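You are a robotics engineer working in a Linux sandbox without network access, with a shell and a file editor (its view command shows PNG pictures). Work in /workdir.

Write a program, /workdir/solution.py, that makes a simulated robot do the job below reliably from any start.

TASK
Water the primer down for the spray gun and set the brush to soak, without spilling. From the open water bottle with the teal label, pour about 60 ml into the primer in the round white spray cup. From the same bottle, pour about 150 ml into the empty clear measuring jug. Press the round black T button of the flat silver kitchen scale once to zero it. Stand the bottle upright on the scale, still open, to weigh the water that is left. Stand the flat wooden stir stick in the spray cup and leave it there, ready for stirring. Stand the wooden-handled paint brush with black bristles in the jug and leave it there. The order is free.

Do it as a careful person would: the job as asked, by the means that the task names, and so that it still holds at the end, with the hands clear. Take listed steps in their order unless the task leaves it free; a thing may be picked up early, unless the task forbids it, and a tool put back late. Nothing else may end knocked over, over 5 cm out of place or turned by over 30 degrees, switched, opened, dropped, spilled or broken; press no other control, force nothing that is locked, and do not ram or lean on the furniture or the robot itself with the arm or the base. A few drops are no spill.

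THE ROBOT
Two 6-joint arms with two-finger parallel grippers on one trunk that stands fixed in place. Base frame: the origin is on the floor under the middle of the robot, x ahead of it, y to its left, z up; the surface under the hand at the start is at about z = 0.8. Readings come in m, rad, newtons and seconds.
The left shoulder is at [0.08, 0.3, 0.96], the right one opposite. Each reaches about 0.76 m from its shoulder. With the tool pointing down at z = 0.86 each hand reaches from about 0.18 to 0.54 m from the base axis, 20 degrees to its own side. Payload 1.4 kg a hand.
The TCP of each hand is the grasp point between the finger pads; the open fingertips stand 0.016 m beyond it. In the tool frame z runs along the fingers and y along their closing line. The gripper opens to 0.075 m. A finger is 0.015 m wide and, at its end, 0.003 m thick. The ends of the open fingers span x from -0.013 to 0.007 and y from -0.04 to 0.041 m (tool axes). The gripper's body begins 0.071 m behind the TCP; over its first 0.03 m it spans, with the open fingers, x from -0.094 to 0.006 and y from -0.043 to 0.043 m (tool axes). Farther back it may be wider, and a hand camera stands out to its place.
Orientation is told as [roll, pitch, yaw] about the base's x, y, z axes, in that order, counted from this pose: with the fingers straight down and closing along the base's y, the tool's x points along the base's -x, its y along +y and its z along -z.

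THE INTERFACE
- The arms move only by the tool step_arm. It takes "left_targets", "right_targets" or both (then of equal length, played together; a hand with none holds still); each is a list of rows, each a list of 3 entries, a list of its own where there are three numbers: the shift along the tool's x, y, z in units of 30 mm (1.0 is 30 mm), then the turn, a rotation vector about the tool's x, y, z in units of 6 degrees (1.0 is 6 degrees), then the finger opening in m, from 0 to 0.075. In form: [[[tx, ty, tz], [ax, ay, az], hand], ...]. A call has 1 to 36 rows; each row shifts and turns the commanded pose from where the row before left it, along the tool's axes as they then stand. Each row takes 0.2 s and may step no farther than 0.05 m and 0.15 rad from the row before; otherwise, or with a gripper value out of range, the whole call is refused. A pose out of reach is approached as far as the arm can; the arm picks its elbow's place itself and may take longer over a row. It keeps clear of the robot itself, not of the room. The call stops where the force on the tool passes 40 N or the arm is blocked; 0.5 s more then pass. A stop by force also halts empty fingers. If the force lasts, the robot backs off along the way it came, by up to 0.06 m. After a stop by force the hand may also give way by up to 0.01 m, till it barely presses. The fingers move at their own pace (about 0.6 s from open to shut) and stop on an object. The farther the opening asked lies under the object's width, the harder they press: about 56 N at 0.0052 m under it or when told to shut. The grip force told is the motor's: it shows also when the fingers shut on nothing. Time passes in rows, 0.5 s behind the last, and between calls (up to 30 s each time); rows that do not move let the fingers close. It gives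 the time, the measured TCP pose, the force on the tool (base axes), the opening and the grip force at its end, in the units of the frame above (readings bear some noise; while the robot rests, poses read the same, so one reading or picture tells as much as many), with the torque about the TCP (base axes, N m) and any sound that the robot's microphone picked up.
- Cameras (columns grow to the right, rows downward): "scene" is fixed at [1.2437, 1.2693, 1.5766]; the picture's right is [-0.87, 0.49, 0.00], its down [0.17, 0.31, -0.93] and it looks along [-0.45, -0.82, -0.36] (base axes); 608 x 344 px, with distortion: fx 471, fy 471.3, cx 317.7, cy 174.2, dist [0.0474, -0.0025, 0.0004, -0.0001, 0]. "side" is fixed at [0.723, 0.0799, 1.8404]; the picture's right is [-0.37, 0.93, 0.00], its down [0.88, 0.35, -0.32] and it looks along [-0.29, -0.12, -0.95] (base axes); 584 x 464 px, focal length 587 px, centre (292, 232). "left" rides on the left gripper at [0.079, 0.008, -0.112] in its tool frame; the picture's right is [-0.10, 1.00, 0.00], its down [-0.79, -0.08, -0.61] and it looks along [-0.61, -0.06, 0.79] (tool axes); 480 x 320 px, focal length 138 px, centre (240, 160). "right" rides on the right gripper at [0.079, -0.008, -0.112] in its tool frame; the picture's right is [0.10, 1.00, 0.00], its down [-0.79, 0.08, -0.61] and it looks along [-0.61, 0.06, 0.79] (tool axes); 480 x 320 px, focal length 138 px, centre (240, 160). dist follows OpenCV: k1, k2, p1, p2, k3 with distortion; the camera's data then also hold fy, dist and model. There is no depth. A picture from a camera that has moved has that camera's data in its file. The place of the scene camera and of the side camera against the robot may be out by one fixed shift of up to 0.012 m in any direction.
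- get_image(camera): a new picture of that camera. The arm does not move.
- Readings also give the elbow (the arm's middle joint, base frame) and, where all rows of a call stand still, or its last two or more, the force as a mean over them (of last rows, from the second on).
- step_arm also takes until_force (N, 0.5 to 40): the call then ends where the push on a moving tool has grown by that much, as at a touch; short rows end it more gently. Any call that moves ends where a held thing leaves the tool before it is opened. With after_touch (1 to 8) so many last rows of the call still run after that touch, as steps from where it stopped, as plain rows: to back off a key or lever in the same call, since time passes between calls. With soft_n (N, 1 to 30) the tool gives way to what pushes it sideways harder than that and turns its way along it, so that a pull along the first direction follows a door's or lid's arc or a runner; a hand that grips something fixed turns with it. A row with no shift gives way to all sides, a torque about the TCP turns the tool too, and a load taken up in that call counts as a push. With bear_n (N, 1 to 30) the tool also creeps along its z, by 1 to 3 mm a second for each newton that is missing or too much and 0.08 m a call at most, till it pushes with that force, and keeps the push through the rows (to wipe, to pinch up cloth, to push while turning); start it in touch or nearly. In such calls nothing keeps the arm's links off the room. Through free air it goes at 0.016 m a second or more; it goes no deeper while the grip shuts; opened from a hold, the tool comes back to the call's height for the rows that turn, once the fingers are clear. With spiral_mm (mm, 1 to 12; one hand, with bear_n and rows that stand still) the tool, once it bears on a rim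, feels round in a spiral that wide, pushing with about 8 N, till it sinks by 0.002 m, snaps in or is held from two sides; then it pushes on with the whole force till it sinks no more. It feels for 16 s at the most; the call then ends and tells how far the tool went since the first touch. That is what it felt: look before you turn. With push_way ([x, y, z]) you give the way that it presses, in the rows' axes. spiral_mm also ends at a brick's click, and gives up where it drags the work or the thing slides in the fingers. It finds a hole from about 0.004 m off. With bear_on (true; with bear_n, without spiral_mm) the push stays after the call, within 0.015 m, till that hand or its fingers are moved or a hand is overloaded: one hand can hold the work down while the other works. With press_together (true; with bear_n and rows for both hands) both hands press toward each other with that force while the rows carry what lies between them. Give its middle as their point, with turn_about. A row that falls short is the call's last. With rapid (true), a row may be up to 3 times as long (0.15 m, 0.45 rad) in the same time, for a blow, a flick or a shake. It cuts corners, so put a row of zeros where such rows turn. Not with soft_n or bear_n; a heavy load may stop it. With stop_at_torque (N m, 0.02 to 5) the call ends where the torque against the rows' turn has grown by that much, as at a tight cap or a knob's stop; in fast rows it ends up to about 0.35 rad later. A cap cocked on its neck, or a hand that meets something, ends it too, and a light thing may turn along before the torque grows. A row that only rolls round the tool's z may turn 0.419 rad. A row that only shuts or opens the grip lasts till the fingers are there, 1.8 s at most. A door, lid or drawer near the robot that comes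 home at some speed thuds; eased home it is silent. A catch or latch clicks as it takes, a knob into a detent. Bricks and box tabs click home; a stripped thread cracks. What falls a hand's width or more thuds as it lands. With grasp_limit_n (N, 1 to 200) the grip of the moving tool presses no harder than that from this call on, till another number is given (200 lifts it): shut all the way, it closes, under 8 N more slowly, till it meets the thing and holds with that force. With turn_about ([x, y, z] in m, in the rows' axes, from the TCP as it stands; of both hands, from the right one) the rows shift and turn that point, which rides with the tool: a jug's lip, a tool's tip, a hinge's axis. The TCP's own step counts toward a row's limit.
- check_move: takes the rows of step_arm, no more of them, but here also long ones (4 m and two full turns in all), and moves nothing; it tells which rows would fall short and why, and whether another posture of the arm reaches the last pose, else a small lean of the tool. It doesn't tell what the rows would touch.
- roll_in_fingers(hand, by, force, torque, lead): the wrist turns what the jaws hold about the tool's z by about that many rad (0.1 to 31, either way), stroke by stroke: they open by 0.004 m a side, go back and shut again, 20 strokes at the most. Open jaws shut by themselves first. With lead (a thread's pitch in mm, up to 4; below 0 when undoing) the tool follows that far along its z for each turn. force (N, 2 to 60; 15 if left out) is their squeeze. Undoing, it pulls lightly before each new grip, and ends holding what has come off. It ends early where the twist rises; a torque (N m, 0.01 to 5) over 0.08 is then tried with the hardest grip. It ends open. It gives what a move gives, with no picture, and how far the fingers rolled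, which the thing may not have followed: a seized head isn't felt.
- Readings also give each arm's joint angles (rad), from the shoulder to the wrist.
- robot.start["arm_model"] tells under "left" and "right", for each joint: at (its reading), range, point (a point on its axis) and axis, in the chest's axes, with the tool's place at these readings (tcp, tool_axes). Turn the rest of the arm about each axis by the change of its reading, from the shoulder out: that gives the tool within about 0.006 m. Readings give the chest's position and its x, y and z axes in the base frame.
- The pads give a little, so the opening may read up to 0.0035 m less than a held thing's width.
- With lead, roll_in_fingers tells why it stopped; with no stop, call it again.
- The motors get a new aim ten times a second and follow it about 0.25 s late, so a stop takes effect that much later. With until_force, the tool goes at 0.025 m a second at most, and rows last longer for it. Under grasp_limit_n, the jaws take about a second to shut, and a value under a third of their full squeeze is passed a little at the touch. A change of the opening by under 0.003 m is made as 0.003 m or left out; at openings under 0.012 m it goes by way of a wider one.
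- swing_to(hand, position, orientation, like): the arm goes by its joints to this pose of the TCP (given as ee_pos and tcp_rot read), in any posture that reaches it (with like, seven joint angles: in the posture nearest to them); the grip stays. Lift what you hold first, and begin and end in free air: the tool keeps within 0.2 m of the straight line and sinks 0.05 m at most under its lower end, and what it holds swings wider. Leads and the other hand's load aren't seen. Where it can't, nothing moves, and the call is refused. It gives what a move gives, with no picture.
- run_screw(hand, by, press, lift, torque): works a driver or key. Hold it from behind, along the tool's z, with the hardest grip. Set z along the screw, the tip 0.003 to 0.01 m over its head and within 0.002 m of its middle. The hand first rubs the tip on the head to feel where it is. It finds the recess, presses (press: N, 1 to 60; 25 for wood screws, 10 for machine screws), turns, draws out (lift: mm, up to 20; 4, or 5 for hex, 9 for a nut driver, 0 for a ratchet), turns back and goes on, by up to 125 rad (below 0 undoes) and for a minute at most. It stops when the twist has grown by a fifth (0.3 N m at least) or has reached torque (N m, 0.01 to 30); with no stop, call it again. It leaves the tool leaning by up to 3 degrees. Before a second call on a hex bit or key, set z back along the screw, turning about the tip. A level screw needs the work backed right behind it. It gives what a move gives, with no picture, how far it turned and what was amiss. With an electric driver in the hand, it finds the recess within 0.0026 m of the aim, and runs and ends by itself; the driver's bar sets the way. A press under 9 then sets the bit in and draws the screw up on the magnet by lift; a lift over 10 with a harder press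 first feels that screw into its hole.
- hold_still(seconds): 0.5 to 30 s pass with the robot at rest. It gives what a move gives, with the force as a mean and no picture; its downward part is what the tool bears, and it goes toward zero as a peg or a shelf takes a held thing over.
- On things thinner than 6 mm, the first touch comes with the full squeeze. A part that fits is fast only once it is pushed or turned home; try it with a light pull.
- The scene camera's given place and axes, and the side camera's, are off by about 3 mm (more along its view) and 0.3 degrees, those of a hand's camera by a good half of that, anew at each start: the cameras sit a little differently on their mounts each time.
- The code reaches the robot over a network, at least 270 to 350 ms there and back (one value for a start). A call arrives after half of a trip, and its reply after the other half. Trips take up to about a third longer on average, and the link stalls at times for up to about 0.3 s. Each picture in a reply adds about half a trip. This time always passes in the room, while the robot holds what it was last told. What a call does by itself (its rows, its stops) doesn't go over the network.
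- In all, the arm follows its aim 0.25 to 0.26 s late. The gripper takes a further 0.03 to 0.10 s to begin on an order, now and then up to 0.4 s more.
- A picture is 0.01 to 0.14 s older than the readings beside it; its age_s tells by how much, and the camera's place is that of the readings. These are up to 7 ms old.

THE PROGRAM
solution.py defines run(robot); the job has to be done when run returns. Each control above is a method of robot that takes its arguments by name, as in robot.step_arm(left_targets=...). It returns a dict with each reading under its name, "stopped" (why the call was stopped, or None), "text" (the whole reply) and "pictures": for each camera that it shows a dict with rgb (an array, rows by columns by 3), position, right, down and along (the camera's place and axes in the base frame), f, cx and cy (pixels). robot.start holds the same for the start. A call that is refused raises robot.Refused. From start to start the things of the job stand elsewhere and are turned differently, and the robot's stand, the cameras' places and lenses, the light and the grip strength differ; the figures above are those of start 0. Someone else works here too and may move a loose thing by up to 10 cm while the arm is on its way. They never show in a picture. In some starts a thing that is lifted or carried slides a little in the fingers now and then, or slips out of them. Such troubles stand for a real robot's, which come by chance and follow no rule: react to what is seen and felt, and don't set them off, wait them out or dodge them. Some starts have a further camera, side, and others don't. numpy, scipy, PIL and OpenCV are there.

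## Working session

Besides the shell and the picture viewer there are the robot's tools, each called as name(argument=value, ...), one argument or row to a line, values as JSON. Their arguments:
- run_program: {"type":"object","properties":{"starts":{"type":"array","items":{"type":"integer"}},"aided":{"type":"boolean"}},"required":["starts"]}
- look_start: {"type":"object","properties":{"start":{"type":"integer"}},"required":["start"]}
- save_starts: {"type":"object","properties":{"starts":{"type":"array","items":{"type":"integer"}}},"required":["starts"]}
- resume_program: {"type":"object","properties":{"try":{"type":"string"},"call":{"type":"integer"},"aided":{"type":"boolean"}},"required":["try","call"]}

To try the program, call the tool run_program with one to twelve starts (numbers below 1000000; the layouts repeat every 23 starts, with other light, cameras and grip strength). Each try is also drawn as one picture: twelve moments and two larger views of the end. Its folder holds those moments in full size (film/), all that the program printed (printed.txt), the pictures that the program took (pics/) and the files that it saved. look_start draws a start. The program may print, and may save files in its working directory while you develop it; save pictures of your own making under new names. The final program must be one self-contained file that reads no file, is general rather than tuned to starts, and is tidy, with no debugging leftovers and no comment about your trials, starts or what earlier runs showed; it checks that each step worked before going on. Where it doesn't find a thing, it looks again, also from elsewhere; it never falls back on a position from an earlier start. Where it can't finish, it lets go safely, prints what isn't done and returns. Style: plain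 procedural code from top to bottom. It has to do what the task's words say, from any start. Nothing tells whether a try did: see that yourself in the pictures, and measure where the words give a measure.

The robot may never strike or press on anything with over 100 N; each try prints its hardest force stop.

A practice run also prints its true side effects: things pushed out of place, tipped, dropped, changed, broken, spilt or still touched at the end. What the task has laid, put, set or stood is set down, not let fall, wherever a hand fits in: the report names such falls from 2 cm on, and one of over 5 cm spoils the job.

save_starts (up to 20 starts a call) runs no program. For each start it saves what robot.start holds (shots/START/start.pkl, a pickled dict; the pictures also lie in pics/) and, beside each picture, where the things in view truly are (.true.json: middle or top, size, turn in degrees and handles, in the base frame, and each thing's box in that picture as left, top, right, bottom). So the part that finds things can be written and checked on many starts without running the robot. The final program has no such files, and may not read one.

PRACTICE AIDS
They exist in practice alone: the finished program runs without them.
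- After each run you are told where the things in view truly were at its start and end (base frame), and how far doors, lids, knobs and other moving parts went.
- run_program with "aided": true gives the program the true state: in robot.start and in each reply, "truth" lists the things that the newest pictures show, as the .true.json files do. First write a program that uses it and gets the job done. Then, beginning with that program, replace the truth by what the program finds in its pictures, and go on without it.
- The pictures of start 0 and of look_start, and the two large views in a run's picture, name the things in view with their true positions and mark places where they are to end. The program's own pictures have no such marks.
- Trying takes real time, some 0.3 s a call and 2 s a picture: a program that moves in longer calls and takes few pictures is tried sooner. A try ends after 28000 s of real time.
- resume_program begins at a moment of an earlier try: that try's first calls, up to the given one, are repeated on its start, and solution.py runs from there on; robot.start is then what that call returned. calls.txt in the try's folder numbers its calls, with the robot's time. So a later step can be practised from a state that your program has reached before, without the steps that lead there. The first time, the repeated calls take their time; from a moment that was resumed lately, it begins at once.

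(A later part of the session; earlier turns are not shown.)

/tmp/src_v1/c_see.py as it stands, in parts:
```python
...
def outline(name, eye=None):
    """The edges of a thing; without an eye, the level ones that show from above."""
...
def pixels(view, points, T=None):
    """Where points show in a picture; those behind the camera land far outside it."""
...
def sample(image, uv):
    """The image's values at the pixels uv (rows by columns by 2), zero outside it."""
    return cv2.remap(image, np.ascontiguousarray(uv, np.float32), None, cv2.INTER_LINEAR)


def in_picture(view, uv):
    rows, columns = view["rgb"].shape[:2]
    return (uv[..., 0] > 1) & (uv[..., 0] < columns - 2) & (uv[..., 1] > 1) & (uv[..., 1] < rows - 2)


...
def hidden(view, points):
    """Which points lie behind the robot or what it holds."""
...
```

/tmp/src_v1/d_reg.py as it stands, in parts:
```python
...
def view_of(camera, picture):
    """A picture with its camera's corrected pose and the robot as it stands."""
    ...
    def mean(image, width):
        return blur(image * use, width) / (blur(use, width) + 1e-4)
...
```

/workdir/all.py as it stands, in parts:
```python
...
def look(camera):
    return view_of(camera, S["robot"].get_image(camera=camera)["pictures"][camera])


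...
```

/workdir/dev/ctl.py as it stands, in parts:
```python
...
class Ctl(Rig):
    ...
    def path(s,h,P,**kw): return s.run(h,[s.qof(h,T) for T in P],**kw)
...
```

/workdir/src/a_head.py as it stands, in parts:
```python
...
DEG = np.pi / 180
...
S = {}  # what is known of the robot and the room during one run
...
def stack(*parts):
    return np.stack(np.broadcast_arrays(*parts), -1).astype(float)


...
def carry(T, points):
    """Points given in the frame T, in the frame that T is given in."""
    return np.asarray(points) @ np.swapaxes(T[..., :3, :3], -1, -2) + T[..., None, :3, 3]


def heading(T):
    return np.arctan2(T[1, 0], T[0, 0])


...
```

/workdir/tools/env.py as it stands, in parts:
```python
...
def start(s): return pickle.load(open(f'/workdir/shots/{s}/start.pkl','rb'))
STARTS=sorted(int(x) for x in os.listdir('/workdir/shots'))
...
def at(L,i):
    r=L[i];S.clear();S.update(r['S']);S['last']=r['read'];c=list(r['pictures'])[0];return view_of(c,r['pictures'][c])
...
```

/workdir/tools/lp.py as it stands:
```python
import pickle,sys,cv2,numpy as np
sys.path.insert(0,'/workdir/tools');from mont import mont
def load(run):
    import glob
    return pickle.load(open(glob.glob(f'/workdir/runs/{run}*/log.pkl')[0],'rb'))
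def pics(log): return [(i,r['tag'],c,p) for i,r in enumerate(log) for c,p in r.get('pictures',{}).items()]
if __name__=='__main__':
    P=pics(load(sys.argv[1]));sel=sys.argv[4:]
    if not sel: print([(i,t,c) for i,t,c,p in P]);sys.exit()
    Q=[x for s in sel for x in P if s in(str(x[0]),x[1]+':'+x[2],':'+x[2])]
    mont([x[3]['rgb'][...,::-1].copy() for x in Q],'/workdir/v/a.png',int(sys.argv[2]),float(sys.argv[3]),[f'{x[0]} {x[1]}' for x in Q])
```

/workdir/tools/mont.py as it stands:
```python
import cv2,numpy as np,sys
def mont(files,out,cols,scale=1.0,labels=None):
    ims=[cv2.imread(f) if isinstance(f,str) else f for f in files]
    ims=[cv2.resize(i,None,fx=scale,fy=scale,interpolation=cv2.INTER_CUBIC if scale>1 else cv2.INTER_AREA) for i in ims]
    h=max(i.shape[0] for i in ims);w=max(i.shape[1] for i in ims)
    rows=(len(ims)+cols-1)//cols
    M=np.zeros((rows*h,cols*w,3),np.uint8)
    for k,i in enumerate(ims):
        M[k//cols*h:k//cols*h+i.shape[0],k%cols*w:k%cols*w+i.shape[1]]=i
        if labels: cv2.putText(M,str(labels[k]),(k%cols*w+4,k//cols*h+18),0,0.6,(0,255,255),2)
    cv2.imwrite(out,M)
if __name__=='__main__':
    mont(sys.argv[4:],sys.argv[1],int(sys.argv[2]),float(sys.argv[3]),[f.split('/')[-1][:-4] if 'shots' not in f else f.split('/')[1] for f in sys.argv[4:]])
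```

run_program(
  starts=[4615,4617,4619,4620,4621,4622,4601,4606,4607,4608,4609,4610],
)

```text
start 4615: the program ran to its end; ended at 753 s after 291 calls; force stops 0; side effects: none; picture: runs/040_start4615/film.png
truly, at the start (base frame, m): kitchen scale tare button middle [0.404, 0.225, 0.819], slid to -0.0 (shut 0.0, open 0.002); water bottle middle [0.739, 0.205, 0.9], turned -9.0 degrees; spray cup middle [0.571, 0.085, 0.86], turned 14.0 degrees; measuring jug middle [0.548, -0.082, 0.873], turned -10.0 degrees; kitchen scale pan top [0.508, 0.28, 0.818], turned -90.0 degrees; stir stick middle [0.37, 0.08, 0.802], turned -90.0 degrees; paint brush middle [0.369, -0.215, 0.808], turned -180.0 degrees; water bottle cap middle [0.36, 0.32, 0.805], turned -90.0 degrees; kitchen scale middle [0.49, 0.28, 0.809], turned -90.0 degrees
truly, at the end (base frame, m): kitchen scale tare button middle [0.404, 0.225, 0.819], slid to -0.0 (shut 0.0, open 0.002); water bottle middle [0.513, 0.292, 0.918], turned -150.0 degrees; spray cup middle [0.571, 0.085, 0.86], turned 14.0 degrees; measuring jug middle [0.549, -0.082, 0.873], turned -11.0 degrees; kitchen scale pan top [0.508, 0.28, 0.818], turned -90.0 degrees; stir stick middle [0.614, 0.079, 0.937], turned 172.0 degrees; paint brush middle [0.544, -0.047, 0.907], turned -117.0 degrees; water bottle cap middle [0.36, 0.32, 0.805], turned -90.0 degrees; kitchen scale middle [0.49, 0.28, 0.809], turned -90.0 degrees
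truly, parts that move: kitchen scale tare button slides from 0 (shut) to 2 (open) mm: -0 at the start, -0 to 2 on the way, -0 at the end
Mishap: the arm was stopped: stopped in row 9 (left hand): the held thing left the tool; the commanded pose is now the measured one
Mishap: the cup is not seen where it was
By the scale, the jug got 153 ml and the cup 58 ml.

start 4617: the program ran to its end; ended at 619 s after 230 calls; force stops 0; side effects: none; picture: runs/040_start4617/film.png
truly, at the start (base frame, m): kitchen scale tare button middle [0.354, 0.125, 0.819], slid to -0.0 (shut 0.0, open 0.002); water bottle middle [0.675, 0.001, 0.9], turned -174.0 degrees; spray cup middle [0.482, -0.015, 0.86], turned 91.0 degrees; measuring jug middle [0.497, -0.186, 0.873], turned -13.0 degrees; kitchen scale pan top [0.458, 0.18, 0.818], turned -90.0 degrees; stir stick middle [0.32, -0.02, 0.802], turned -90.0 degrees; paint brush middle [0.319, -0.315, 0.808], turned -180.0 degrees; water bottle cap middle [0.31, 0.22, 0.805], turned -90.0 degrees; kitchen scale middle [0.44, 0.18, 0.809], turned -90.0 degrees
truly, at the end (base frame, m): kitchen scale tare button middle [0.354, 0.125, 0.819], slid to -0.0 (shut 0.0, open 0.002); water bottle middle [0.466, 0.184, 0.918], turned -60.0 degrees; spray cup middle [0.482, -0.015, 0.86], turned 91.0 degrees; measuring jug middle [0.499, -0.185, 0.873], turned -12.0 degrees; kitchen scale pan top [0.458, 0.18, 0.818], turned -90.0 degrees; stir stick middle [0.524, -0.029, 0.937], turned 164.0 degrees; paint brush middle [0.489, -0.163, 0.9], turned -104.0 degrees; water bottle cap middle [0.31, 0.22, 0.805], turned -90.0 degrees; kitchen scale middle [0.44, 0.18, 0.809], turned -90.0 degrees
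truly, parts that move: kitchen scale tare button slides from 0 (shut) to 2 (open) mm: -0 at the start, -0 to 1.4 on the way, -0 at the end
Mishap: the brush is not seen where it was
By the scale, the jug got 146 ml and the cup 60 ml.

start 4619: the program ran to its end; ended at 628 s after 239 calls; force stops 0; side effects: none; picture: runs/040_start4619/film.png
truly, at the start (base frame, m): kitchen scale tare button middle [0.454, 0.175, 0.819], slid to -0.0 (shut 0.0, open 0.002); water bottle middle [0.743, 0.012, 0.9], turned 46.0 degrees; spray cup middle [0.567, 0.011, 0.859], turned 76.0 degrees; measuring jug middle [0.57, -0.175, 0.872], turned -90.0 degrees; kitchen scale pan top [0.558, 0.23, 0.818], turned -90.0 degrees; stir stick middle [0.394, -0.02, 0.802], turned 80.0 degrees; paint brush middle [0.419, -0.265, 0.808], turned -180.0 degrees; water bottle cap middle [0.41, 0.27, 0.805], turned -90.0 degrees; kitchen scale middle [0.54, 0.23, 0.809], turned -90.0 degrees
truly, at the end (base frame, m): kitchen scale tare button middle [0.454, 0.175, 0.819], slid to -0.0 (shut 0.0, open 0.002); water bottle middle [0.561, 0.23, 0.918], turned 132.0 degrees; spray cup middle [0.567, 0.011, 0.859], turned 76.0 degrees; measuring jug middle [0.57, -0.175, 0.872], turned -90.0 degrees; kitchen scale pan top [0.558, 0.23, 0.818], turned -90.0 degrees; stir stick middle [0.61, -0.001, 0.936], turned 164.0 degrees; paint brush middle [0.585, -0.128, 0.907], turned -123.0 degrees; water bottle cap middle [0.41, 0.27, 0.805], turned -90.0 degrees; kitchen scale middle [0.54, 0.23, 0.809], turned -90.0 degrees
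truly, parts that move: kitchen scale tare button slides from 0 (shut) to 2 (open) mm: -0 at the start, -0 to 1.5 on the way, -0 at the end
By the scale, the jug got 144 ml and the cup 61 ml.

start 4620: the program ran to its end; ended at 624 s after 238 calls; force stops 0; side effects: none; picture: runs/040_start4620/film.png
truly, at the start (base frame, m): kitchen scale tare button middle [0.454, 0.175, 0.819], slid to -0.0 (shut 0.0, open 0.002); water bottle middle [0.721, 0.062, 0.9], turned -7.0 degrees; spray cup middle [0.604, 0.038, 0.86], turned -93.0 degrees; measuring jug middle [0.533, -0.152, 0.872], turned 2.0 degrees; kitchen scale pan top [0.558, 0.23, 0.818], turned -90.0 degrees; stir stick middle [0.38, 0.018, 0.802], turned 91.0 degrees; paint brush middle [0.419, -0.265, 0.808], turned -180.0 degrees; water bottle cap middle [0.41, 0.27, 0.805], turned -90.0 degrees; kitchen scale middle [0.54, 0.23, 0.809], turned -90.0 degrees
truly, at the end (base frame, m): kitchen scale tare button middle [0.454, 0.175, 0.819], slid to -0.0 (shut 0.0, open 0.002); water bottle middle [0.563, 0.231, 0.917], turned -8.0 degrees; spray cup middle [0.604, 0.038, 0.86], turned -93.0 degrees; measuring jug middle [0.533, -0.152, 0.872], turned 2.0 degrees; kitchen scale pan top [0.558, 0.23, 0.818], turned -90.0 degrees; stir stick middle [0.649, 0.037, 0.937], turned 179.0 degrees; paint brush middle [0.538, -0.154, 0.9], turned 177.0 degrees; water bottle cap middle [0.41, 0.27, 0.805], turned -90.0 degrees; kitchen scale middle [0.54, 0.23, 0.809], turned -90.0 degrees
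truly, parts that move: kitchen scale tare button slides from 0 (shut) to 2 (open) mm: -0 at the start, -0 to 2 on the way, -0 at the end
By the scale, the jug got 145 ml and the cup 59 ml.

start 4621: the program ran to its end; ended at 623 s after 235 calls; force stops 0; side effects: none; picture: runs/040_start4621/film.png
truly, at the start (base frame, m): kitchen scale tare button middle [0.404, 0.275, 0.819], slid to -0.0 (shut 0.0, open 0.002); water bottle middle [0.77, 0.256, 0.9], turned -134.0 degrees; spray cup middle [0.551, 0.137, 0.86], turned 13.0 degrees; measuring jug middle [0.52, -0.075, 0.872], turned -90.0 degrees; kitchen scale pan top [0.508, 0.33, 0.818], turned -90.0 degrees; stir stick middle [0.362, 0.088, 0.802], turned -65.0 degrees; paint brush middle [0.369, -0.165, 0.808], turned -180.0 degrees; water bottle cap middle [0.36, 0.37, 0.805], turned -90.0 degrees; kitchen scale middle [0.49, 0.33, 0.809], turned -90.0 degrees
truly, at the end (base frame, m): kitchen scale tare button middle [0.404, 0.275, 0.819], slid to -0.0 (shut 0.0, open 0.002); water bottle middle [0.513, 0.33, 0.918], turned -167.0 degrees; spray cup middle [0.551, 0.137, 0.86], turned 13.0 degrees; measuring jug middle [0.52, -0.075, 0.872], turned -90.0 degrees; kitchen scale pan top [0.508, 0.33, 0.818], turned -90.0 degrees; stir stick middle [0.589, 0.116, 0.936], turned 154.0 degrees; paint brush middle [0.538, -0.05, 0.9], turned -148.0 degrees; water bottle cap middle [0.36, 0.37, 0.805], turned -90.0 degrees; kitchen scale middle [0.49, 0.33, 0.809], turned -90.0 degrees
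truly, parts that move: kitchen scale tare button slides from 0 (shut) to 2 (open) mm: -0 at the start, -0 to 2 on the way, -0 at the end
By the scale, the jug got 158 ml and the cup 62 ml.

start 4622: the program ran to its end; ended at 684 s after 251 calls; force stops 0; side effects: none; picture: runs/040_start4622/film.png
truly, at the start (base frame, m): kitchen scale tare button middle [0.504, 0.125, 0.819], slid to -0.0 (shut 0.0, open 0.002); water bottle middle [0.765, 0.062, 0.9], turned 140.0 degrees; spray cup middle [0.6, -0.022, 0.859], turned -87.0 degrees; measuring jug middle [0.624, -0.197, 0.872], turned -15.0 degrees; kitchen scale pan top [0.608, 0.18, 0.818], turned -90.0 degrees; stir stick middle [0.469, -0.099, 0.802], turned 77.0 degrees; paint brush middle [0.469, -0.315, 0.808], turned -180.0 degrees; water bottle cap middle [0.46, 0.22, 0.805], turned -90.0 degrees; kitchen scale middle [0.59, 0.18, 0.809], turned -90.0 degrees
truly, at the end (base frame, m): kitchen scale tare button middle [0.504, 0.125, 0.819], slid to -0.0 (shut 0.0, open 0.002); water bottle middle [0.616, 0.192, 0.917], turned 128.0 degrees; spray cup middle [0.6, -0.022, 0.859], turned -87.0 degrees; measuring jug middle [0.624, -0.197, 0.872], turned -15.0 degrees; kitchen scale pan top [0.608, 0.18, 0.818], turned -90.0 degrees; stir stick middle [0.643, -0.016, 0.936], turned -171.0 degrees; paint brush middle [0.636, -0.166, 0.91], turned -132.0 degrees; water bottle cap middle [0.46, 0.22, 0.805], turned -90.0 degrees
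truly, parts that move: kitchen scale tare button slides from 0 (shut) to 2 (open) mm: -0 at the start, -0 to 2 on the way, -0 at the end
Mishap: the brush has been moved
Mishap: the brush has been moved
By the scale, the jug got 146 ml and the cup 56 ml.

start 4601: the program ran to its end; ended at 667 s after 255 calls; force stops 0; side effects: none; picture: runs/040_start4601/film.png
truly, at the start (base frame, m): kitchen scale tare button middle [0.454, 0.225, 0.819], slid to -0.0 (shut 0.0, open 0.002); water bottle middle [0.723, 0.149, 0.9], turned 26.0 degrees; spray cup middle [0.577, 0.085, 0.86], turned 79.0 degrees; measuring jug middle [0.57, -0.125, 0.872], turned -90.0 degrees; kitchen scale pan top [0.558, 0.28, 0.818], turned -90.0 degrees; stir stick middle [0.388, 0.124, 0.802], turned 92.0 degrees; paint brush middle [0.419, -0.215, 0.808], turned -180.0 degrees; water bottle cap middle [0.41, 0.32, 0.805], turned -90.0 degrees; kitchen scale middle [0.54, 0.28, 0.809], turned -90.0 degrees
truly, at the end (base frame, m): kitchen scale tare button middle [0.454, 0.225, 0.819], slid to -0.0 (shut 0.0, open 0.002); water bottle middle [0.563, 0.281, 0.918], turned 100.0 degrees; spray cup middle [0.577, 0.085, 0.86], turned 79.0 degrees; measuring jug middle [0.57, -0.125, 0.872], turned -90.0 degrees; kitchen scale pan top [0.558, 0.28, 0.818], turned -90.0 degrees; stir stick middle [0.608, 0.055, 0.936], turned 136.0 degrees; paint brush middle [0.594, -0.089, 0.906], turned -148.0 degrees; water bottle cap middle [0.41, 0.32, 0.805], turned -90.0 degrees; kitchen scale middle [0.54, 0.28, 0.809], turned -90.0 degrees
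truly, parts that move: kitchen scale tare button slides from 0 (shut) to 2 (open) mm: -0 at the start, -0 to 2 on the way, -0 at the end
Mishap: the arm was stopped: stopped in row 9 (right hand): the held thing left the tool; the commanded pose is now the measured one
By the scale, the jug got 145 ml and the cup 57 ml.

start 4606: the program ran to its end; ended at 630 s after 242 calls; force stops 0; side effects: none; picture: runs/040_start4606/film.png
truly, at the start (base frame, m): kitchen scale tare button middle [0.504, 0.225, 0.819], slid to -0.0 (shut 0.0, open 0.002); water bottle middle [0.75, 0.052, 0.9], turned -29.0 degrees; spray cup middle [0.585, 0.085, 0.859], turned 93.0 degrees; measuring jug middle [0.593, -0.089, 0.872], turned -161.0 degrees; kitchen scale pan top [0.608, 0.28, 0.818], turned -90.0 degrees; stir stick middle [0.47, 0.08, 0.802], turned -90.0 degrees; paint brush middle [0.469, -0.215, 0.808], turned -180.0 degrees; water bottle cap middle [0.46, 0.32, 0.805], turned -90.0 degrees; kitchen scale middle [0.59, 0.28, 0.809], turned -90.0 degrees
truly, at the end (base frame, m): kitchen scale tare button middle [0.504, 0.225, 0.819], slid to -0.0 (shut 0.0, open 0.002); water bottle middle [0.607, 0.281, 0.917], turned 64.0 degrees; spray cup middle [0.585, 0.085, 0.859], turned 93.0 degrees; measuring jug middle [0.593, -0.089, 0.872], turned -161.0 degrees; kitchen scale pan top [0.608, 0.28, 0.818], turned -90.0 degrees; stir stick middle [0.629, 0.087, 0.935], turned -178.0 degrees; paint brush middle [0.634, -0.059, 0.908], turned -129.0 degrees; water bottle cap middle [0.46, 0.32, 0.805], turned -90.0 degrees; kitchen scale middle [0.59, 0.28, 0.809], turned -90.0 degrees
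truly, parts that move: kitchen scale tare button slides from 0 (shut) to 2 (open) mm: -0 at the start, -0 to 1.3 on the way, -0 at the end
By the scale, the jug got 143 ml and the cup 60 ml.

start 4607: the program ran to its end; ended at 858 s after 335 calls; force stops 0; side effects: none; picture: runs/040_start4607/film.png
truly, at the start (base frame, m): kitchen scale tare button middle [0.354, 0.175, 0.819], slid to -0.0 (shut 0.0, open 0.002); water bottle middle [0.682, 0.081, 0.9], turned -138.0 degrees; spray cup middle [0.469, 0.045, 0.859], turned -4.0 degrees; measuring jug middle [0.462, -0.116, 0.872], turned 176.0 degrees; kitchen scale pan top [0.458, 0.23, 0.818], turned -90.0 degrees; stir stick middle [0.327, -0.027, 0.802], turned -89.0 degrees; paint brush middle [0.319, -0.265, 0.808], turned -180.0 degrees; kitchen scale middle [0.44, 0.23, 0.809], turned -90.0 degrees; water bottle cap middle [0.31, 0.27, 0.805], turned -90.0 degrees; paint can key middle [0.834, 0.271, 0.803], turned -51.0 degrees
truly, at the end (base frame, m): kitchen scale tare button middle [0.354, 0.175, 0.819], slid to -0.0 (shut 0.0, open 0.002); water bottle middle [0.459, 0.235, 0.918], turned -54.0 degrees; spray cup middle [0.469, 0.045, 0.859], turned -4.0 degrees; measuring jug middle [0.463, -0.115, 0.872], turned 176.0 degrees; kitchen scale pan top [0.458, 0.23, 0.818], turned -90.0 degrees; stir stick middle [0.509, 0.039, 0.933], turned 171.0 degrees; paint brush middle [0.49, -0.087, 0.906], turned -104.0 degrees; water bottle cap middle [0.31, 0.27, 0.805], turned -90.0 degrees; kitchen scale middle [0.44, 0.23, 0.809], turned -90.0 degrees
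truly, parts that move: kitchen scale tare button slides from 0 (shut) to 2 (open) mm: -0 at the start, -0 to 2 on the way, -0 at the end
Mishap: the brush lies on the bench
Mishap: the brush is not seen where it was
Mishap: the fingers missed the brush
Mishap: the fingers missed the brush
Mishap: the fingers missed the brush
Mishap: the fingers missed the brush
Mishap: the fingers missed the brush
Mishap: the fingers missed the brush
Not done: standing the brush in the jug
By the scale, the jug got 146 ml and the cup 58 ml.

start 4608: the program ran to its end; ended at 634 s after 238 calls; force stops 0; side effects: none; picture: runs/040_start4608/film.png
truly, at the start (base frame, m): kitchen scale tare button middle [0.354, 0.075, 0.819], slid to -0.0 (shut 0.0, open 0.002); water bottle middle [0.688, 0.101, 0.9], turned 180.0 degrees; spray cup middle [0.466, -0.057, 0.859], turned -90.0 degrees; measuring jug middle [0.483, -0.216, 0.872], turned 5.0 degrees; kitchen scale pan top [0.458, 0.13, 0.818], turned -90.0 degrees; stir stick middle [0.277, -0.093, 0.802], turned -96.0 degrees; paint brush middle [0.319, -0.365, 0.808], turned -180.0 degrees; water bottle cap middle [0.31, 0.17, 0.805], turned -90.0 degrees; kitchen scale middle [0.44, 0.13, 0.809], turned -90.0 degrees
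truly, at the end (base frame, m): kitchen scale tare button middle [0.354, 0.075, 0.819], slid to -0.0 (shut 0.0, open 0.002); water bottle middle [0.46, 0.129, 0.917], turned -106.0 degrees; spray cup middle [0.466, -0.057, 0.859], turned -89.0 degrees; measuring jug middle [0.483, -0.215, 0.872], turned 5.0 degrees; kitchen scale pan top [0.458, 0.13, 0.818], turned -90.0 degrees; stir stick middle [0.51, -0.061, 0.936], turned 173.0 degrees; paint brush middle [0.475, -0.197, 0.9], turned -108.0 degrees; water bottle cap middle [0.31, 0.17, 0.805], turned -90.0 degrees; kitchen scale middle [0.44, 0.13, 0.809], turned -90.0 degrees
truly, parts that move: kitchen scale tare button slides from 0 (shut) to 2 (open) mm: -0 at the start, -0 to 1.6 on the way, -0 at the end
By the scale, the jug got 146 ml and the cup 59 ml.

start 4609: the program ran to its end; ended at 612 s after 237 calls; force stops 0; side effects: none; picture: runs/040_start4609/film.png
truly, at the start (base frame, m): kitchen scale tare button middle [0.404, 0.225, 0.819], slid to -0.0 (shut 0.0, open 0.002); water bottle middle [0.753, 0.195, 0.9], turned -165.0 degrees; spray cup middle [0.551, 0.07, 0.86], turned -41.0 degrees; measuring jug middle [0.52, -0.125, 0.872], turned -90.0 degrees; kitchen scale pan top [0.508, 0.28, 0.818], turned -90.0 degrees; stir stick middle [0.37, 0.08, 0.802], turned -90.0 degrees; paint brush middle [0.369, -0.215, 0.808], turned -180.0 degrees; water bottle cap middle [0.36, 0.32, 0.805], turned -90.0 degrees; kitchen scale middle [0.49, 0.28, 0.809], turned -90.0 degrees
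truly, at the end (base frame, m): kitchen scale tare button middle [0.404, 0.225, 0.819], slid to -0.0 (shut 0.0, open 0.002); water bottle middle [0.516, 0.279, 0.918], turned 159.0 degrees; spray cup middle [0.551, 0.07, 0.86], turned -41.0 degrees; measuring jug middle [0.52, -0.125, 0.872], turned -90.0 degrees; kitchen scale pan top [0.508, 0.28, 0.818], turned -90.0 degrees; stir stick middle [0.596, 0.069, 0.938], turned 178.0 degrees; paint brush middle [0.52, -0.079, 0.902], turned -116.0 degrees; water bottle cap middle [0.36, 0.32, 0.805], turned -90.0 degrees; kitchen scale middle [0.49, 0.28, 0.809], turned -90.0 degrees
truly, parts that move: kitchen scale tare button slides from 0 (shut) to 2 (open) mm: -0 at the start, -0 to 2 on the way, -0 at the end
By the scale, the jug got 146 ml and the cup 63 ml.

start 4610: the program ran to its end; ended at 630 s after 236 calls; force stops 0; side effects: none; picture: runs/040_start4610/film.png
truly, at the start (base frame, m): kitchen scale tare button middle [0.354, 0.175, 0.819], slid to -0.0 (shut 0.0, open 0.002); water bottle middle [0.659, 0.017, 0.9], turned 136.0 degrees; spray cup middle [0.416, 0.049, 0.859], turned -166.0 degrees; measuring jug middle [0.47, -0.175, 0.872], turned -90.0 degrees; kitchen scale pan top [0.458, 0.23, 0.818], turned -90.0 degrees; stir stick middle [0.272, 0.062, 0.802], turned 96.0 degrees; paint brush middle [0.319, -0.265, 0.808], turned -180.0 degrees; kitchen scale middle [0.44, 0.23, 0.809], turned -90.0 degrees; water bottle cap middle [0.31, 0.27, 0.805], turned -90.0 degrees; paint can key middle [0.834, 0.271, 0.803], turned -51.0 degrees
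truly, at the end (base frame, m): kitchen scale tare button middle [0.354, 0.175, 0.819], slid to -0.0 (shut 0.0, open 0.002); water bottle middle [0.466, 0.232, 0.918], turned -161.0 degrees; spray cup middle [0.416, 0.049, 0.859], turned -166.0 degrees; measuring jug middle [0.47, -0.174, 0.872], turned -90.0 degrees; kitchen scale pan top [0.458, 0.23, 0.818], turned -90.0 degrees; stir stick middle [0.454, 0.061, 0.933], turned -161.0 degrees; paint brush middle [0.474, -0.137, 0.899], turned -103.0 degrees; water bottle cap middle [0.31, 0.27, 0.805], turned -90.0 degrees; kitchen scale middle [0.44, 0.23, 0.809], turned -90.0 degrees
truly, parts that move: kitchen scale tare button slides from 0 (shut) to 2 (open) mm: -0 at the start, -0 to 2 on the way, -0 at the end
By the scale, the jug got 142 ml and the cup 64 ml.
```

```bash
cd /workdir; grep -n -B14 -A22 -m1 "TROUBLE the brush lies" runs/040_start4607/out.txt | cut -c1-190; echo; for d in runs/040_* runs/037_*; do echo $d $(grep -A3 -E "^ *> park" $d/out.txt | grep -c xxx) $(grep -E "^ *fit (stick|brush) (side|scene)[0-9]+(\+scene[0-9]+)? " $d/out.txt | wc -l); done | head -3; ls tools
```

```text
511- fit brush side225+scene226 q=0.38 w=27 moved [ 3  9 17] [-0.  -0.4 -0. ]
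512- fit brush side225+scene226 q=0.45 w=29 moved [-1  1  7] [-0.1  0.   0.2]
513-   r #227 n=3 at [ 0.499 -0.087  1.142] err [ 1 -1 -5] [-0.3  0.6 -0.1] op 0.0303 34.8 F [-5.2, 0.9, -4.0]
514-   r #228 n=12 at [ 0.499 -0.087  1.105] err [ 0 -2 -4] [-0.4  0.5 -0.2] op 0.0303 33.8 F [5.3, 0.1, 1.9]
515-   r #229 n=21 at [ 0.496 -0.099  0.979] err [-1  4 13] [ 1.7 -1.2  1.1] op 0.0303 34.3 F [-1.1, 1.1, 5.2]
516-   r #230 n=5 at [ 0.496 -0.099  0.979] err [-1  4 13] [ 1.7 -1.2  1.2] op 0.0303 34.3 F [-1.9, 1.1, 4.2]
517-   r #231 n=1 at [ 0.496 -0.099  0.979] err [-1  6 14] [ 2.  -1.3  1.4] op 0.0747 0.1 F [0.4, 0.4, 0.2]
518-   r #232 n=10 at [ 0.482 -0.153  1.031] err [-1 -1  0] [-0.1  0.5 -0.2] op 0.0747 0.0 F [-0.1, 1.0, -2.9]
519- > park right #233 t=600.6 real=1898
520-  plan bent cost 0.63
521-    r #233 n=34 at [ 0.29 -0.45  1.05] err [-3  1 -1] [-0.   0.   0.1] op 0.0747 0.0 F [2.5, -0.3, 2.0]
522- fit brush side235+scene236 q=0.44 w=70 moved [0 3 0] [0. 0. 0.]
523- fit brush side235+scene236 q=0.45 w=69 moved [1 2 0] [0.  0.  0.6]
524- fit brush side235+scene236 q=0.24 w=103 moved [1 0 0] [0.  0.  0.1]
525: TROUBLE the brush lies on the bench
526-> recover #237 t=609.5 real=1916
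527- plan [0. 0.] cost 0.00
528- > park left #237 t=609.5 real=1916
529- plan [0. 0.] cost 0.00
530- > park right #237 t=609.5 real=1916
531- survey sca 0.60/129>0.60 bot 0.59/223>0.59 cup 0.38/100>0.38 jug 0.44/140>0.44 bru 0.44/69>0.44 
532-> stand_in brush jug #239 t=609.5 real=1928
533- > take_flat brush jug #239 t=609.5 real=1928
534-  plan [-0.08  -0.027  0.205  0.1  ] cost 2609.76
535-  plan [-0.073 -0.014  1.324  0.28 ] cost 7.03
536-  plan [0.033 0.35  0.303 1.5   0.    0.075] cost 2799.63
537-  plan [ 0.033 -0.35   0.293  0.396  0.     0.086] cost 1073.64
538-  plan [ 0.033 -0.065  0.277  0.214  0.001 -0.007] cost 0.13
539-  plan [ 0.033  0.017  0.221  0.228  0.003 -0.005] cost 0.10
540-  > pick right brush #239 t=609.5 real=1930
541-     r #239 n=15 at [ 0.329 -0.273  0.876] err [-1  1 -4] [0.1 0.2 0. ] op 0.0678 0.0 F [0.4, -1.5, 0.5]
542-   survey sca 0.61/129 bot 0.59/223 cup 0.39/100 jug 0.44/140 bru 0.43/42 
543-   cal right None [8 0 0] [0.4 0.1 2.4] q=0.62
544-   fit brush right242 q=0.34 w=89 moved [-2 -1  0] [ 0.   0.  -0.5]
545-   TROUBLE the brush is not seen where it was
546-  TROUBLE the brush is not seen where it was
547- TROUBLE the brush is not seen where it was

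runs/040_start4601 0 48
runs/040_start4606 0 48
runs/040_start4607 0 45
a1.py
a2.py
a3.py
a4.py
a5.py
a6.py
a7.py
a8.py
a9.py
b1.py
b2.py
b3.py
b4.py
b5.py
b6.py
b7.py
c1.py
c10.py
c11.py
c12.py
c2.py
c3.py
c4.py
c5.py
c6.py
c7.py
c8.py
c9.py
d1.py
d2.py
dry.py
env.py
j1.py
j2.py
j3.py
j4.py
j5.py
j6.py
k1.py
k2.py
lp.py
mont.py
o1.py
p1.py
p2.py
prep.py
qerr.py
r1.py
r2.py
r3.py
r4.py
r5.py
r6.py
sub.py
summ.py
t1.py
t2.py
t3.py
t4.py
t5.py
t6.py
```

View /workdir/runs/040_start4607/film.png

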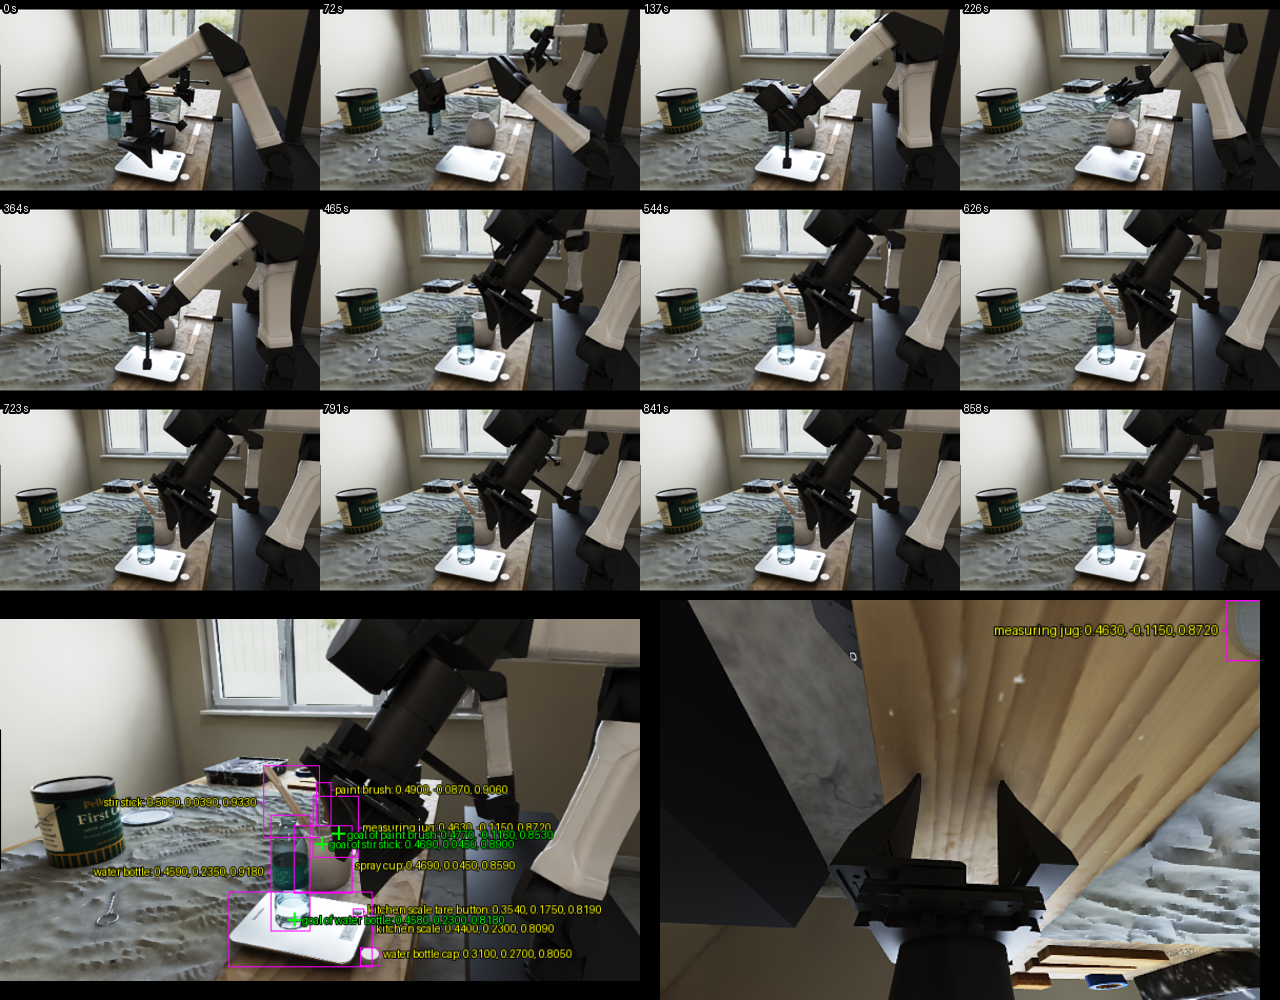

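```bash
cd /workdir && cat tools/env.py | head -50; cat > tools/u1.py <<'E'
import sys,pickle,numpy as np,cv2
sys.path.insert(0,'/workdir/tools')
exec(''.join(open(f).read() for f in sorted(__import__('glob').glob('/workdir/src/*.py'))))
L=pickle.load(open('/workdir/runs/040_start4607/log.pkl','rb'))
ims=[]
P=L[237]['S']['things']['brush'];print(P[:3,3],heading(P)/DEG, L[9]['S']['things']['brush'][:3,3])
for i in (235,236,242):
    r=L[i];S.clear();S.update(r['S']);S['last']=r['read'];c=list(r['pictures'])[0];v=view_of(c,r['pictures'][c])
    im=v['rgb'].copy();im=cv2.resize(im,None,fx=1,fy=1)
    for u in pixels(v,carry(P,outline('brush')[:,:3])): cv2.circle(im,tuple(np.int32(u)),1,(255,0,0),-1)
    ims.append(np.pad(im,((0,480-len(im)),(0,0),(0,0))) if len(im)<=480 else im[:480])
cv2.imwrite('/workdir/v/u1.png',cv2.resize(np.hstack(ims)[...,::-1],None,fx=.9,fy=.9))
E
python tools/u1.py
```

```text
import sys,os,glob,pickle,json,time
sys.path[:0]=['/workdir/tools']
import numpy as np,cv2
from mont import mont
from summ import truth
from lp import load,pics
np.set_printoptions(linewidth=200,suppress=True,precision=3)
G={}
exec(compile(''.join(open(f).read() for f in sorted(glob.glob('/workdir/src/*.py'))),'/workdir/all.py','exec'),G)
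open('/workdir/all.py','w').write(''.join(open(f).read() for f in sorted(glob.glob('/workdir/src/*.py'))))
globals().update({k:v for k,v in G.items() if not k.startswith('__') and k not in('load',)})
def start(s): return pickle.load(open(f'/workdir/shots/{s}/start.pkl','rb'))
STARTS=sorted(int(x) for x in os.listdir('/workdir/shots'))
NAME={'bottle':'water bottle','cup':'spray cup','jug':'measuring jug','scale':'kitchen scale','stick':'stir stick','brush':'paint brush'}
def rawview(p):
    v=dict(p);R=np.stack([p['right'],p['down'],p['along']],1);U,_,V=np.linalg.svd(R);T=shift(*p['position']);T[:3,:3]=U@V;v['T']=T;v['robot']=np.zeros((0,4));v['loads']=[];return v
def tpose(t,n):
    T=shift(t['centre'][0],t['centre'][1],t['foot_top_z'][0])@turn(z=t['yaw']*DEG)
    if n=='jug': T=T@shift(x=-.0135)
    return T
def draw(v,items,k=3,size=70,c=None):
    im=cv2.resize(v['rgb'][...,::-1],None,fx=k,fy=k,interpolation=cv2.INTER_CUBIC)
    for n,T in items:
        P=carry(T,outline(n,(inv(T)@v['T'])[:3,3])[:,:3]);uv=pixels(v,P);hid=hidden(v,P)
        for (x,y),h in zip(uv,hid): cv2.circle(im,(int((x+.5)*k),int((y+.5)*k)),1,(255,0,255) if h else (0,0,255),-1)
    if size is None: return im
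    c=((uv.min(0)+uv.max(0))/2 if c is None else c)*k
    return cv2.getRectSubPix(im,(2*size*k,2*size*k),(float(c[0]),float(c[1])))
def setup(d,side=True):
    S.clear();S.update(last=d,fixed={c:np.eye(4) for c in (('side','scene') if side else ('scene',))},things={},match={},filled={},origin=np.zeros(3))
    for h in HANDS:
        S[h]=dict(offset=np.zeros(3),skew=np.zeros(6),grip=np.eye(4),sure=False,way=np.zeros(6),load=0.,gap=.075,holds=None);adopt(h)
def ready(s):
    d=start(s);setup(d);a,S['fixed'],off,S['origin']=pickle.load(open(f'/workdir/v/cal_{s}.pkl','rb'))
    for h in HANDS: S[h].update(a[h])
    T=truth(s);return {c:view_of(c,p) for c,p in d['pictures'].items()},{n:shift(*off)@tpose(T[NAME[n]],n) for n in NAME if NAME[n] in T}
def at(L,i):
    r=L[i];S.clear();S.update(r['S']);S['last']=r['read'];c=list(r['pictures'])[0];return view_of(c,r['pictures'][c])
def tru(L,i,n):
    r=next(r for r in L if r['S'].get('things') and 'cup' in r['S']['things'] and 'spray cup' in r['tr'])
    W=np.mean([r['S']['things'][k][:3,3]-tpose(r['tr'][NAME[k]],k)[:3,3] for k in('cup','scale','stick')],0)*(1,1,0)
    return shift(*W)@tpose(L[i]['tr'][NAME[n]],n)
[ 0.32853206 -0.23849263  0.8       ] -89.37162653273427 [ 0.3239464  -0.26023328  0.8       ]
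```

View /workdir/v/u1.png

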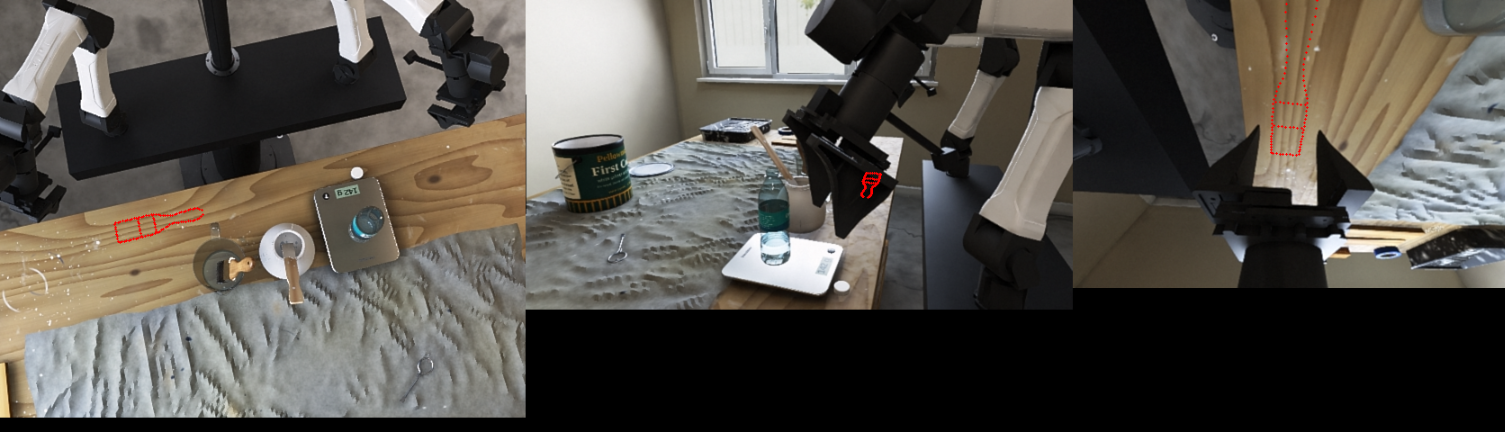

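```bash
cd /workdir/tools && cat > u2.py <<'E'
from env import *
print('no side:',[s for s in STARTS if 'side' not in start(s)['pictures']], len(STARTS))
def tone(v,T,xs):
    P=carry(T,stack(*np.meshgrid(xs,(-.008,0,.008)),.011).reshape(-1,3));uv=pixels(v,P);ok=in_picture(v,uv)&~hidden(v,P)
    return (np.median(sample(v['rgb'],uv[None])[0][ok],0) if ok.sum()>3 else np.full(3,np.nan))
import re
for f in sorted(glob.glob('/workdir/runs/0[234]*/log.pkl')):
    if not re.search('/0(22|37|40)',f): continue
    L=pickle.load(open(f,'rb'));i=next(i for i,r in enumerate(L) if r['S'].get('things',{}).get('brush') is not None)
    T=L[i]['S']['things']['brush'];o=f.split('/')[3]
    for j in [j for j in range(i) if L[j]['tag']=='get_image']:
        L[j]['S']['fixed']=L[i]['S']['fixed'];v=at(L,j);a,b=tone(v,T,np.linspace(.065,.1,5)),tone(v,T,np.linspace(-.09,-.06,5))
        o+=f' {list(L[j]["pictures"])[0]} {a.mean():.0f}/{b.mean():.0f}={a.mean()/b.mean():.2f}'
    t=open(f.replace('log.pkl','out.txt')).read()
    m=[ (re.findall(r'fit (\w+) side\S+ q=(\S+)',x)) for x in re.findall(r'> park \w+ [^\n]*\n(?:[^\n]*\n){1,2}((?: *fit (?:stick|brush) [^\n]*\n)+)',t)]
    o+=' | after: '+' '.join(f'{x[0][0]} {max(float(q) for _,q in x):.2f}' for x in m if x)
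    print(o, 'cam',L[0]['pictures']['scene']['position'])
E
python u2.py 2>&1 | tail -40
```

```text
no side: [] 80
022_start2301 side 12/147=0.08 scene 21/147=0.14 | after: stick 0.35 brush 0.28 cam [ 1.202 -0.254  1.355]
022_start2306 side 22/181=0.12 scene 15/140=0.11 | after: stick 0.33 brush 0.33 cam [0.653 0.833 1.197]
022_start2307 side 11/119=0.09 scene 76/123=0.62 | after: stick 0.31 brush 0.35 cam [1.229 0.169 1.227]
022_start2308 side 18/163=0.11 scene 28/169=0.17 | after: stick 0.24 brush 0.31 cam [ 1.207 -0.232  1.349]
022_start2309 side 13/131=0.10 scene 23/129=0.18 | after: stick 0.35 brush 0.21 cam [ 1.525 -0.385  1.436]
022_start2310 side 16/163=0.10 scene 23/161=0.14 | after: stick 0.28 brush 0.31 cam [ 1.144 -0.274  1.337]
022_start2313 side 10/98=0.11 scene 20/108=0.19 | after: stick 0.31 brush 0.31 cam [1.234 0.39  1.36 ]
022_start2318 side 12/89=0.13 scene 16/106=0.15 | after: stick 0.31 brush 0.35 cam [ 1.401 -0.636  1.478]
037_start4600 side 12/134=0.09 scene 15/134=0.11 | after: stick 0.26 brush 0.29 cam [0.862 0.662 1.358]
037_start4602 side 14/135=0.10 scene 23/134=0.17 | after: stick 0.25 brush 0.24 cam [ 1.491 -0.541  1.361]
037_start4603 side 14/149=0.09 scene 28/149=0.19 | after: stick 0.26 brush 0.29 cam [ 1.223 -0.015  1.355]
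037_start4604 side 13/128=0.10 scene 20/182=0.11 | after: stick 0.34 brush 0.28 cam [1.054 0.986 1.306]
037_start4605 side 15/152=0.10 scene 20/143=0.14 | after: stick 0.40 brush 0.31 cam [1.014 0.638 1.28 ]
037_start4611 side 13/118=0.11 scene 31/121=0.25 | after: stick 0.31 brush 0.23 cam [ 1.245 -0.01   1.37 ]
037_start4612 side 11/101=0.11 scene 15/102=0.15 | after: stick 0.34 brush 0.34 cam [1.118 0.504 1.334]
037_start4613 side 11/134=0.08 scene 21/140=0.15 | after:  cam [0.882 0.721 1.37 ]
037_start4614 side 13/138=0.09 scene 24/151=0.16 | after: stick 0.32 brush 0.26 cam [ 1.118 -0.461  1.317]
037_start4615 side 15/149=0.10 scene 8/103=0.07 | after: brush 0.35 cam [ 0.127 -0.735  1.176]
037_start4616 side 18/143=0.12 scene 25/162=0.15 | after: stick 0.36 brush 0.33 cam [1.112 0.549 1.318]
037_start4636 side 14/139=0.10 scene 17/139=0.12 | after: stick 0.30 brush 0.30 cam [0.908 0.726 1.313]
040_start4601 side 11/128=0.09 scene 17/119=0.14 | after: stick 0.41 brush 0.29 cam [0.972 0.649 1.299]
040_start4606 side 13/132=0.10 scene 12/161=0.08 | after: stick 0.34 brush 0.32 cam [0.848 1.069 1.493]
040_start4607 side 12/130=0.09 scene 10/nan=nan | after: stick 0.28 brush 0.45 cam [0.207 0.804 1.224]
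040_start4608 side 16/163=0.10 scene 28/164=0.17 | after: stick 0.30 brush 0.26 cam [ 1.226 -0.332  1.168]
040_start4609 side 15/124=0.12 scene 22/135=0.17 | after: stick 0.35 brush 0.30 cam [ 1.182 -0.339  1.324]
040_start4610 side 18/158=0.11 scene 24/162=0.15 | after: stick 0.33 brush 0.26 cam [ 1.071 -0.437  1.313]
040_start4615 side 14/146=0.10 scene 8/104=0.07 | after: stick 0.37 brush 0.31 cam [ 0.127 -0.735  1.176]
040_start4617 side 11/131=0.08 scene 196/125=1.57 | after: stick 0.32 brush 0.24 cam [1.119 0.938 1.233]
040_start4619 side 16/165=0.10 scene 26/162=0.16 | after: stick 0.34 brush 0.32 cam [ 1.206 -0.31   1.355]
040_start4620 side 13/141=0.09 scene 78/151=0.51 | after: stick 0.30 brush 0.33 cam [1.582 0.169 1.434]
040_start4621 side 14/130=0.11 scene 32/128=0.25 | after: stick 0.32 brush 0.32 cam [ 1.305 -0.067  1.27 ]
040_start4622 side 13/115=0.11 scene 14/155=0.09 | after: stick 0.35 brush 0.31 cam [0.836 0.754 1.197]
```

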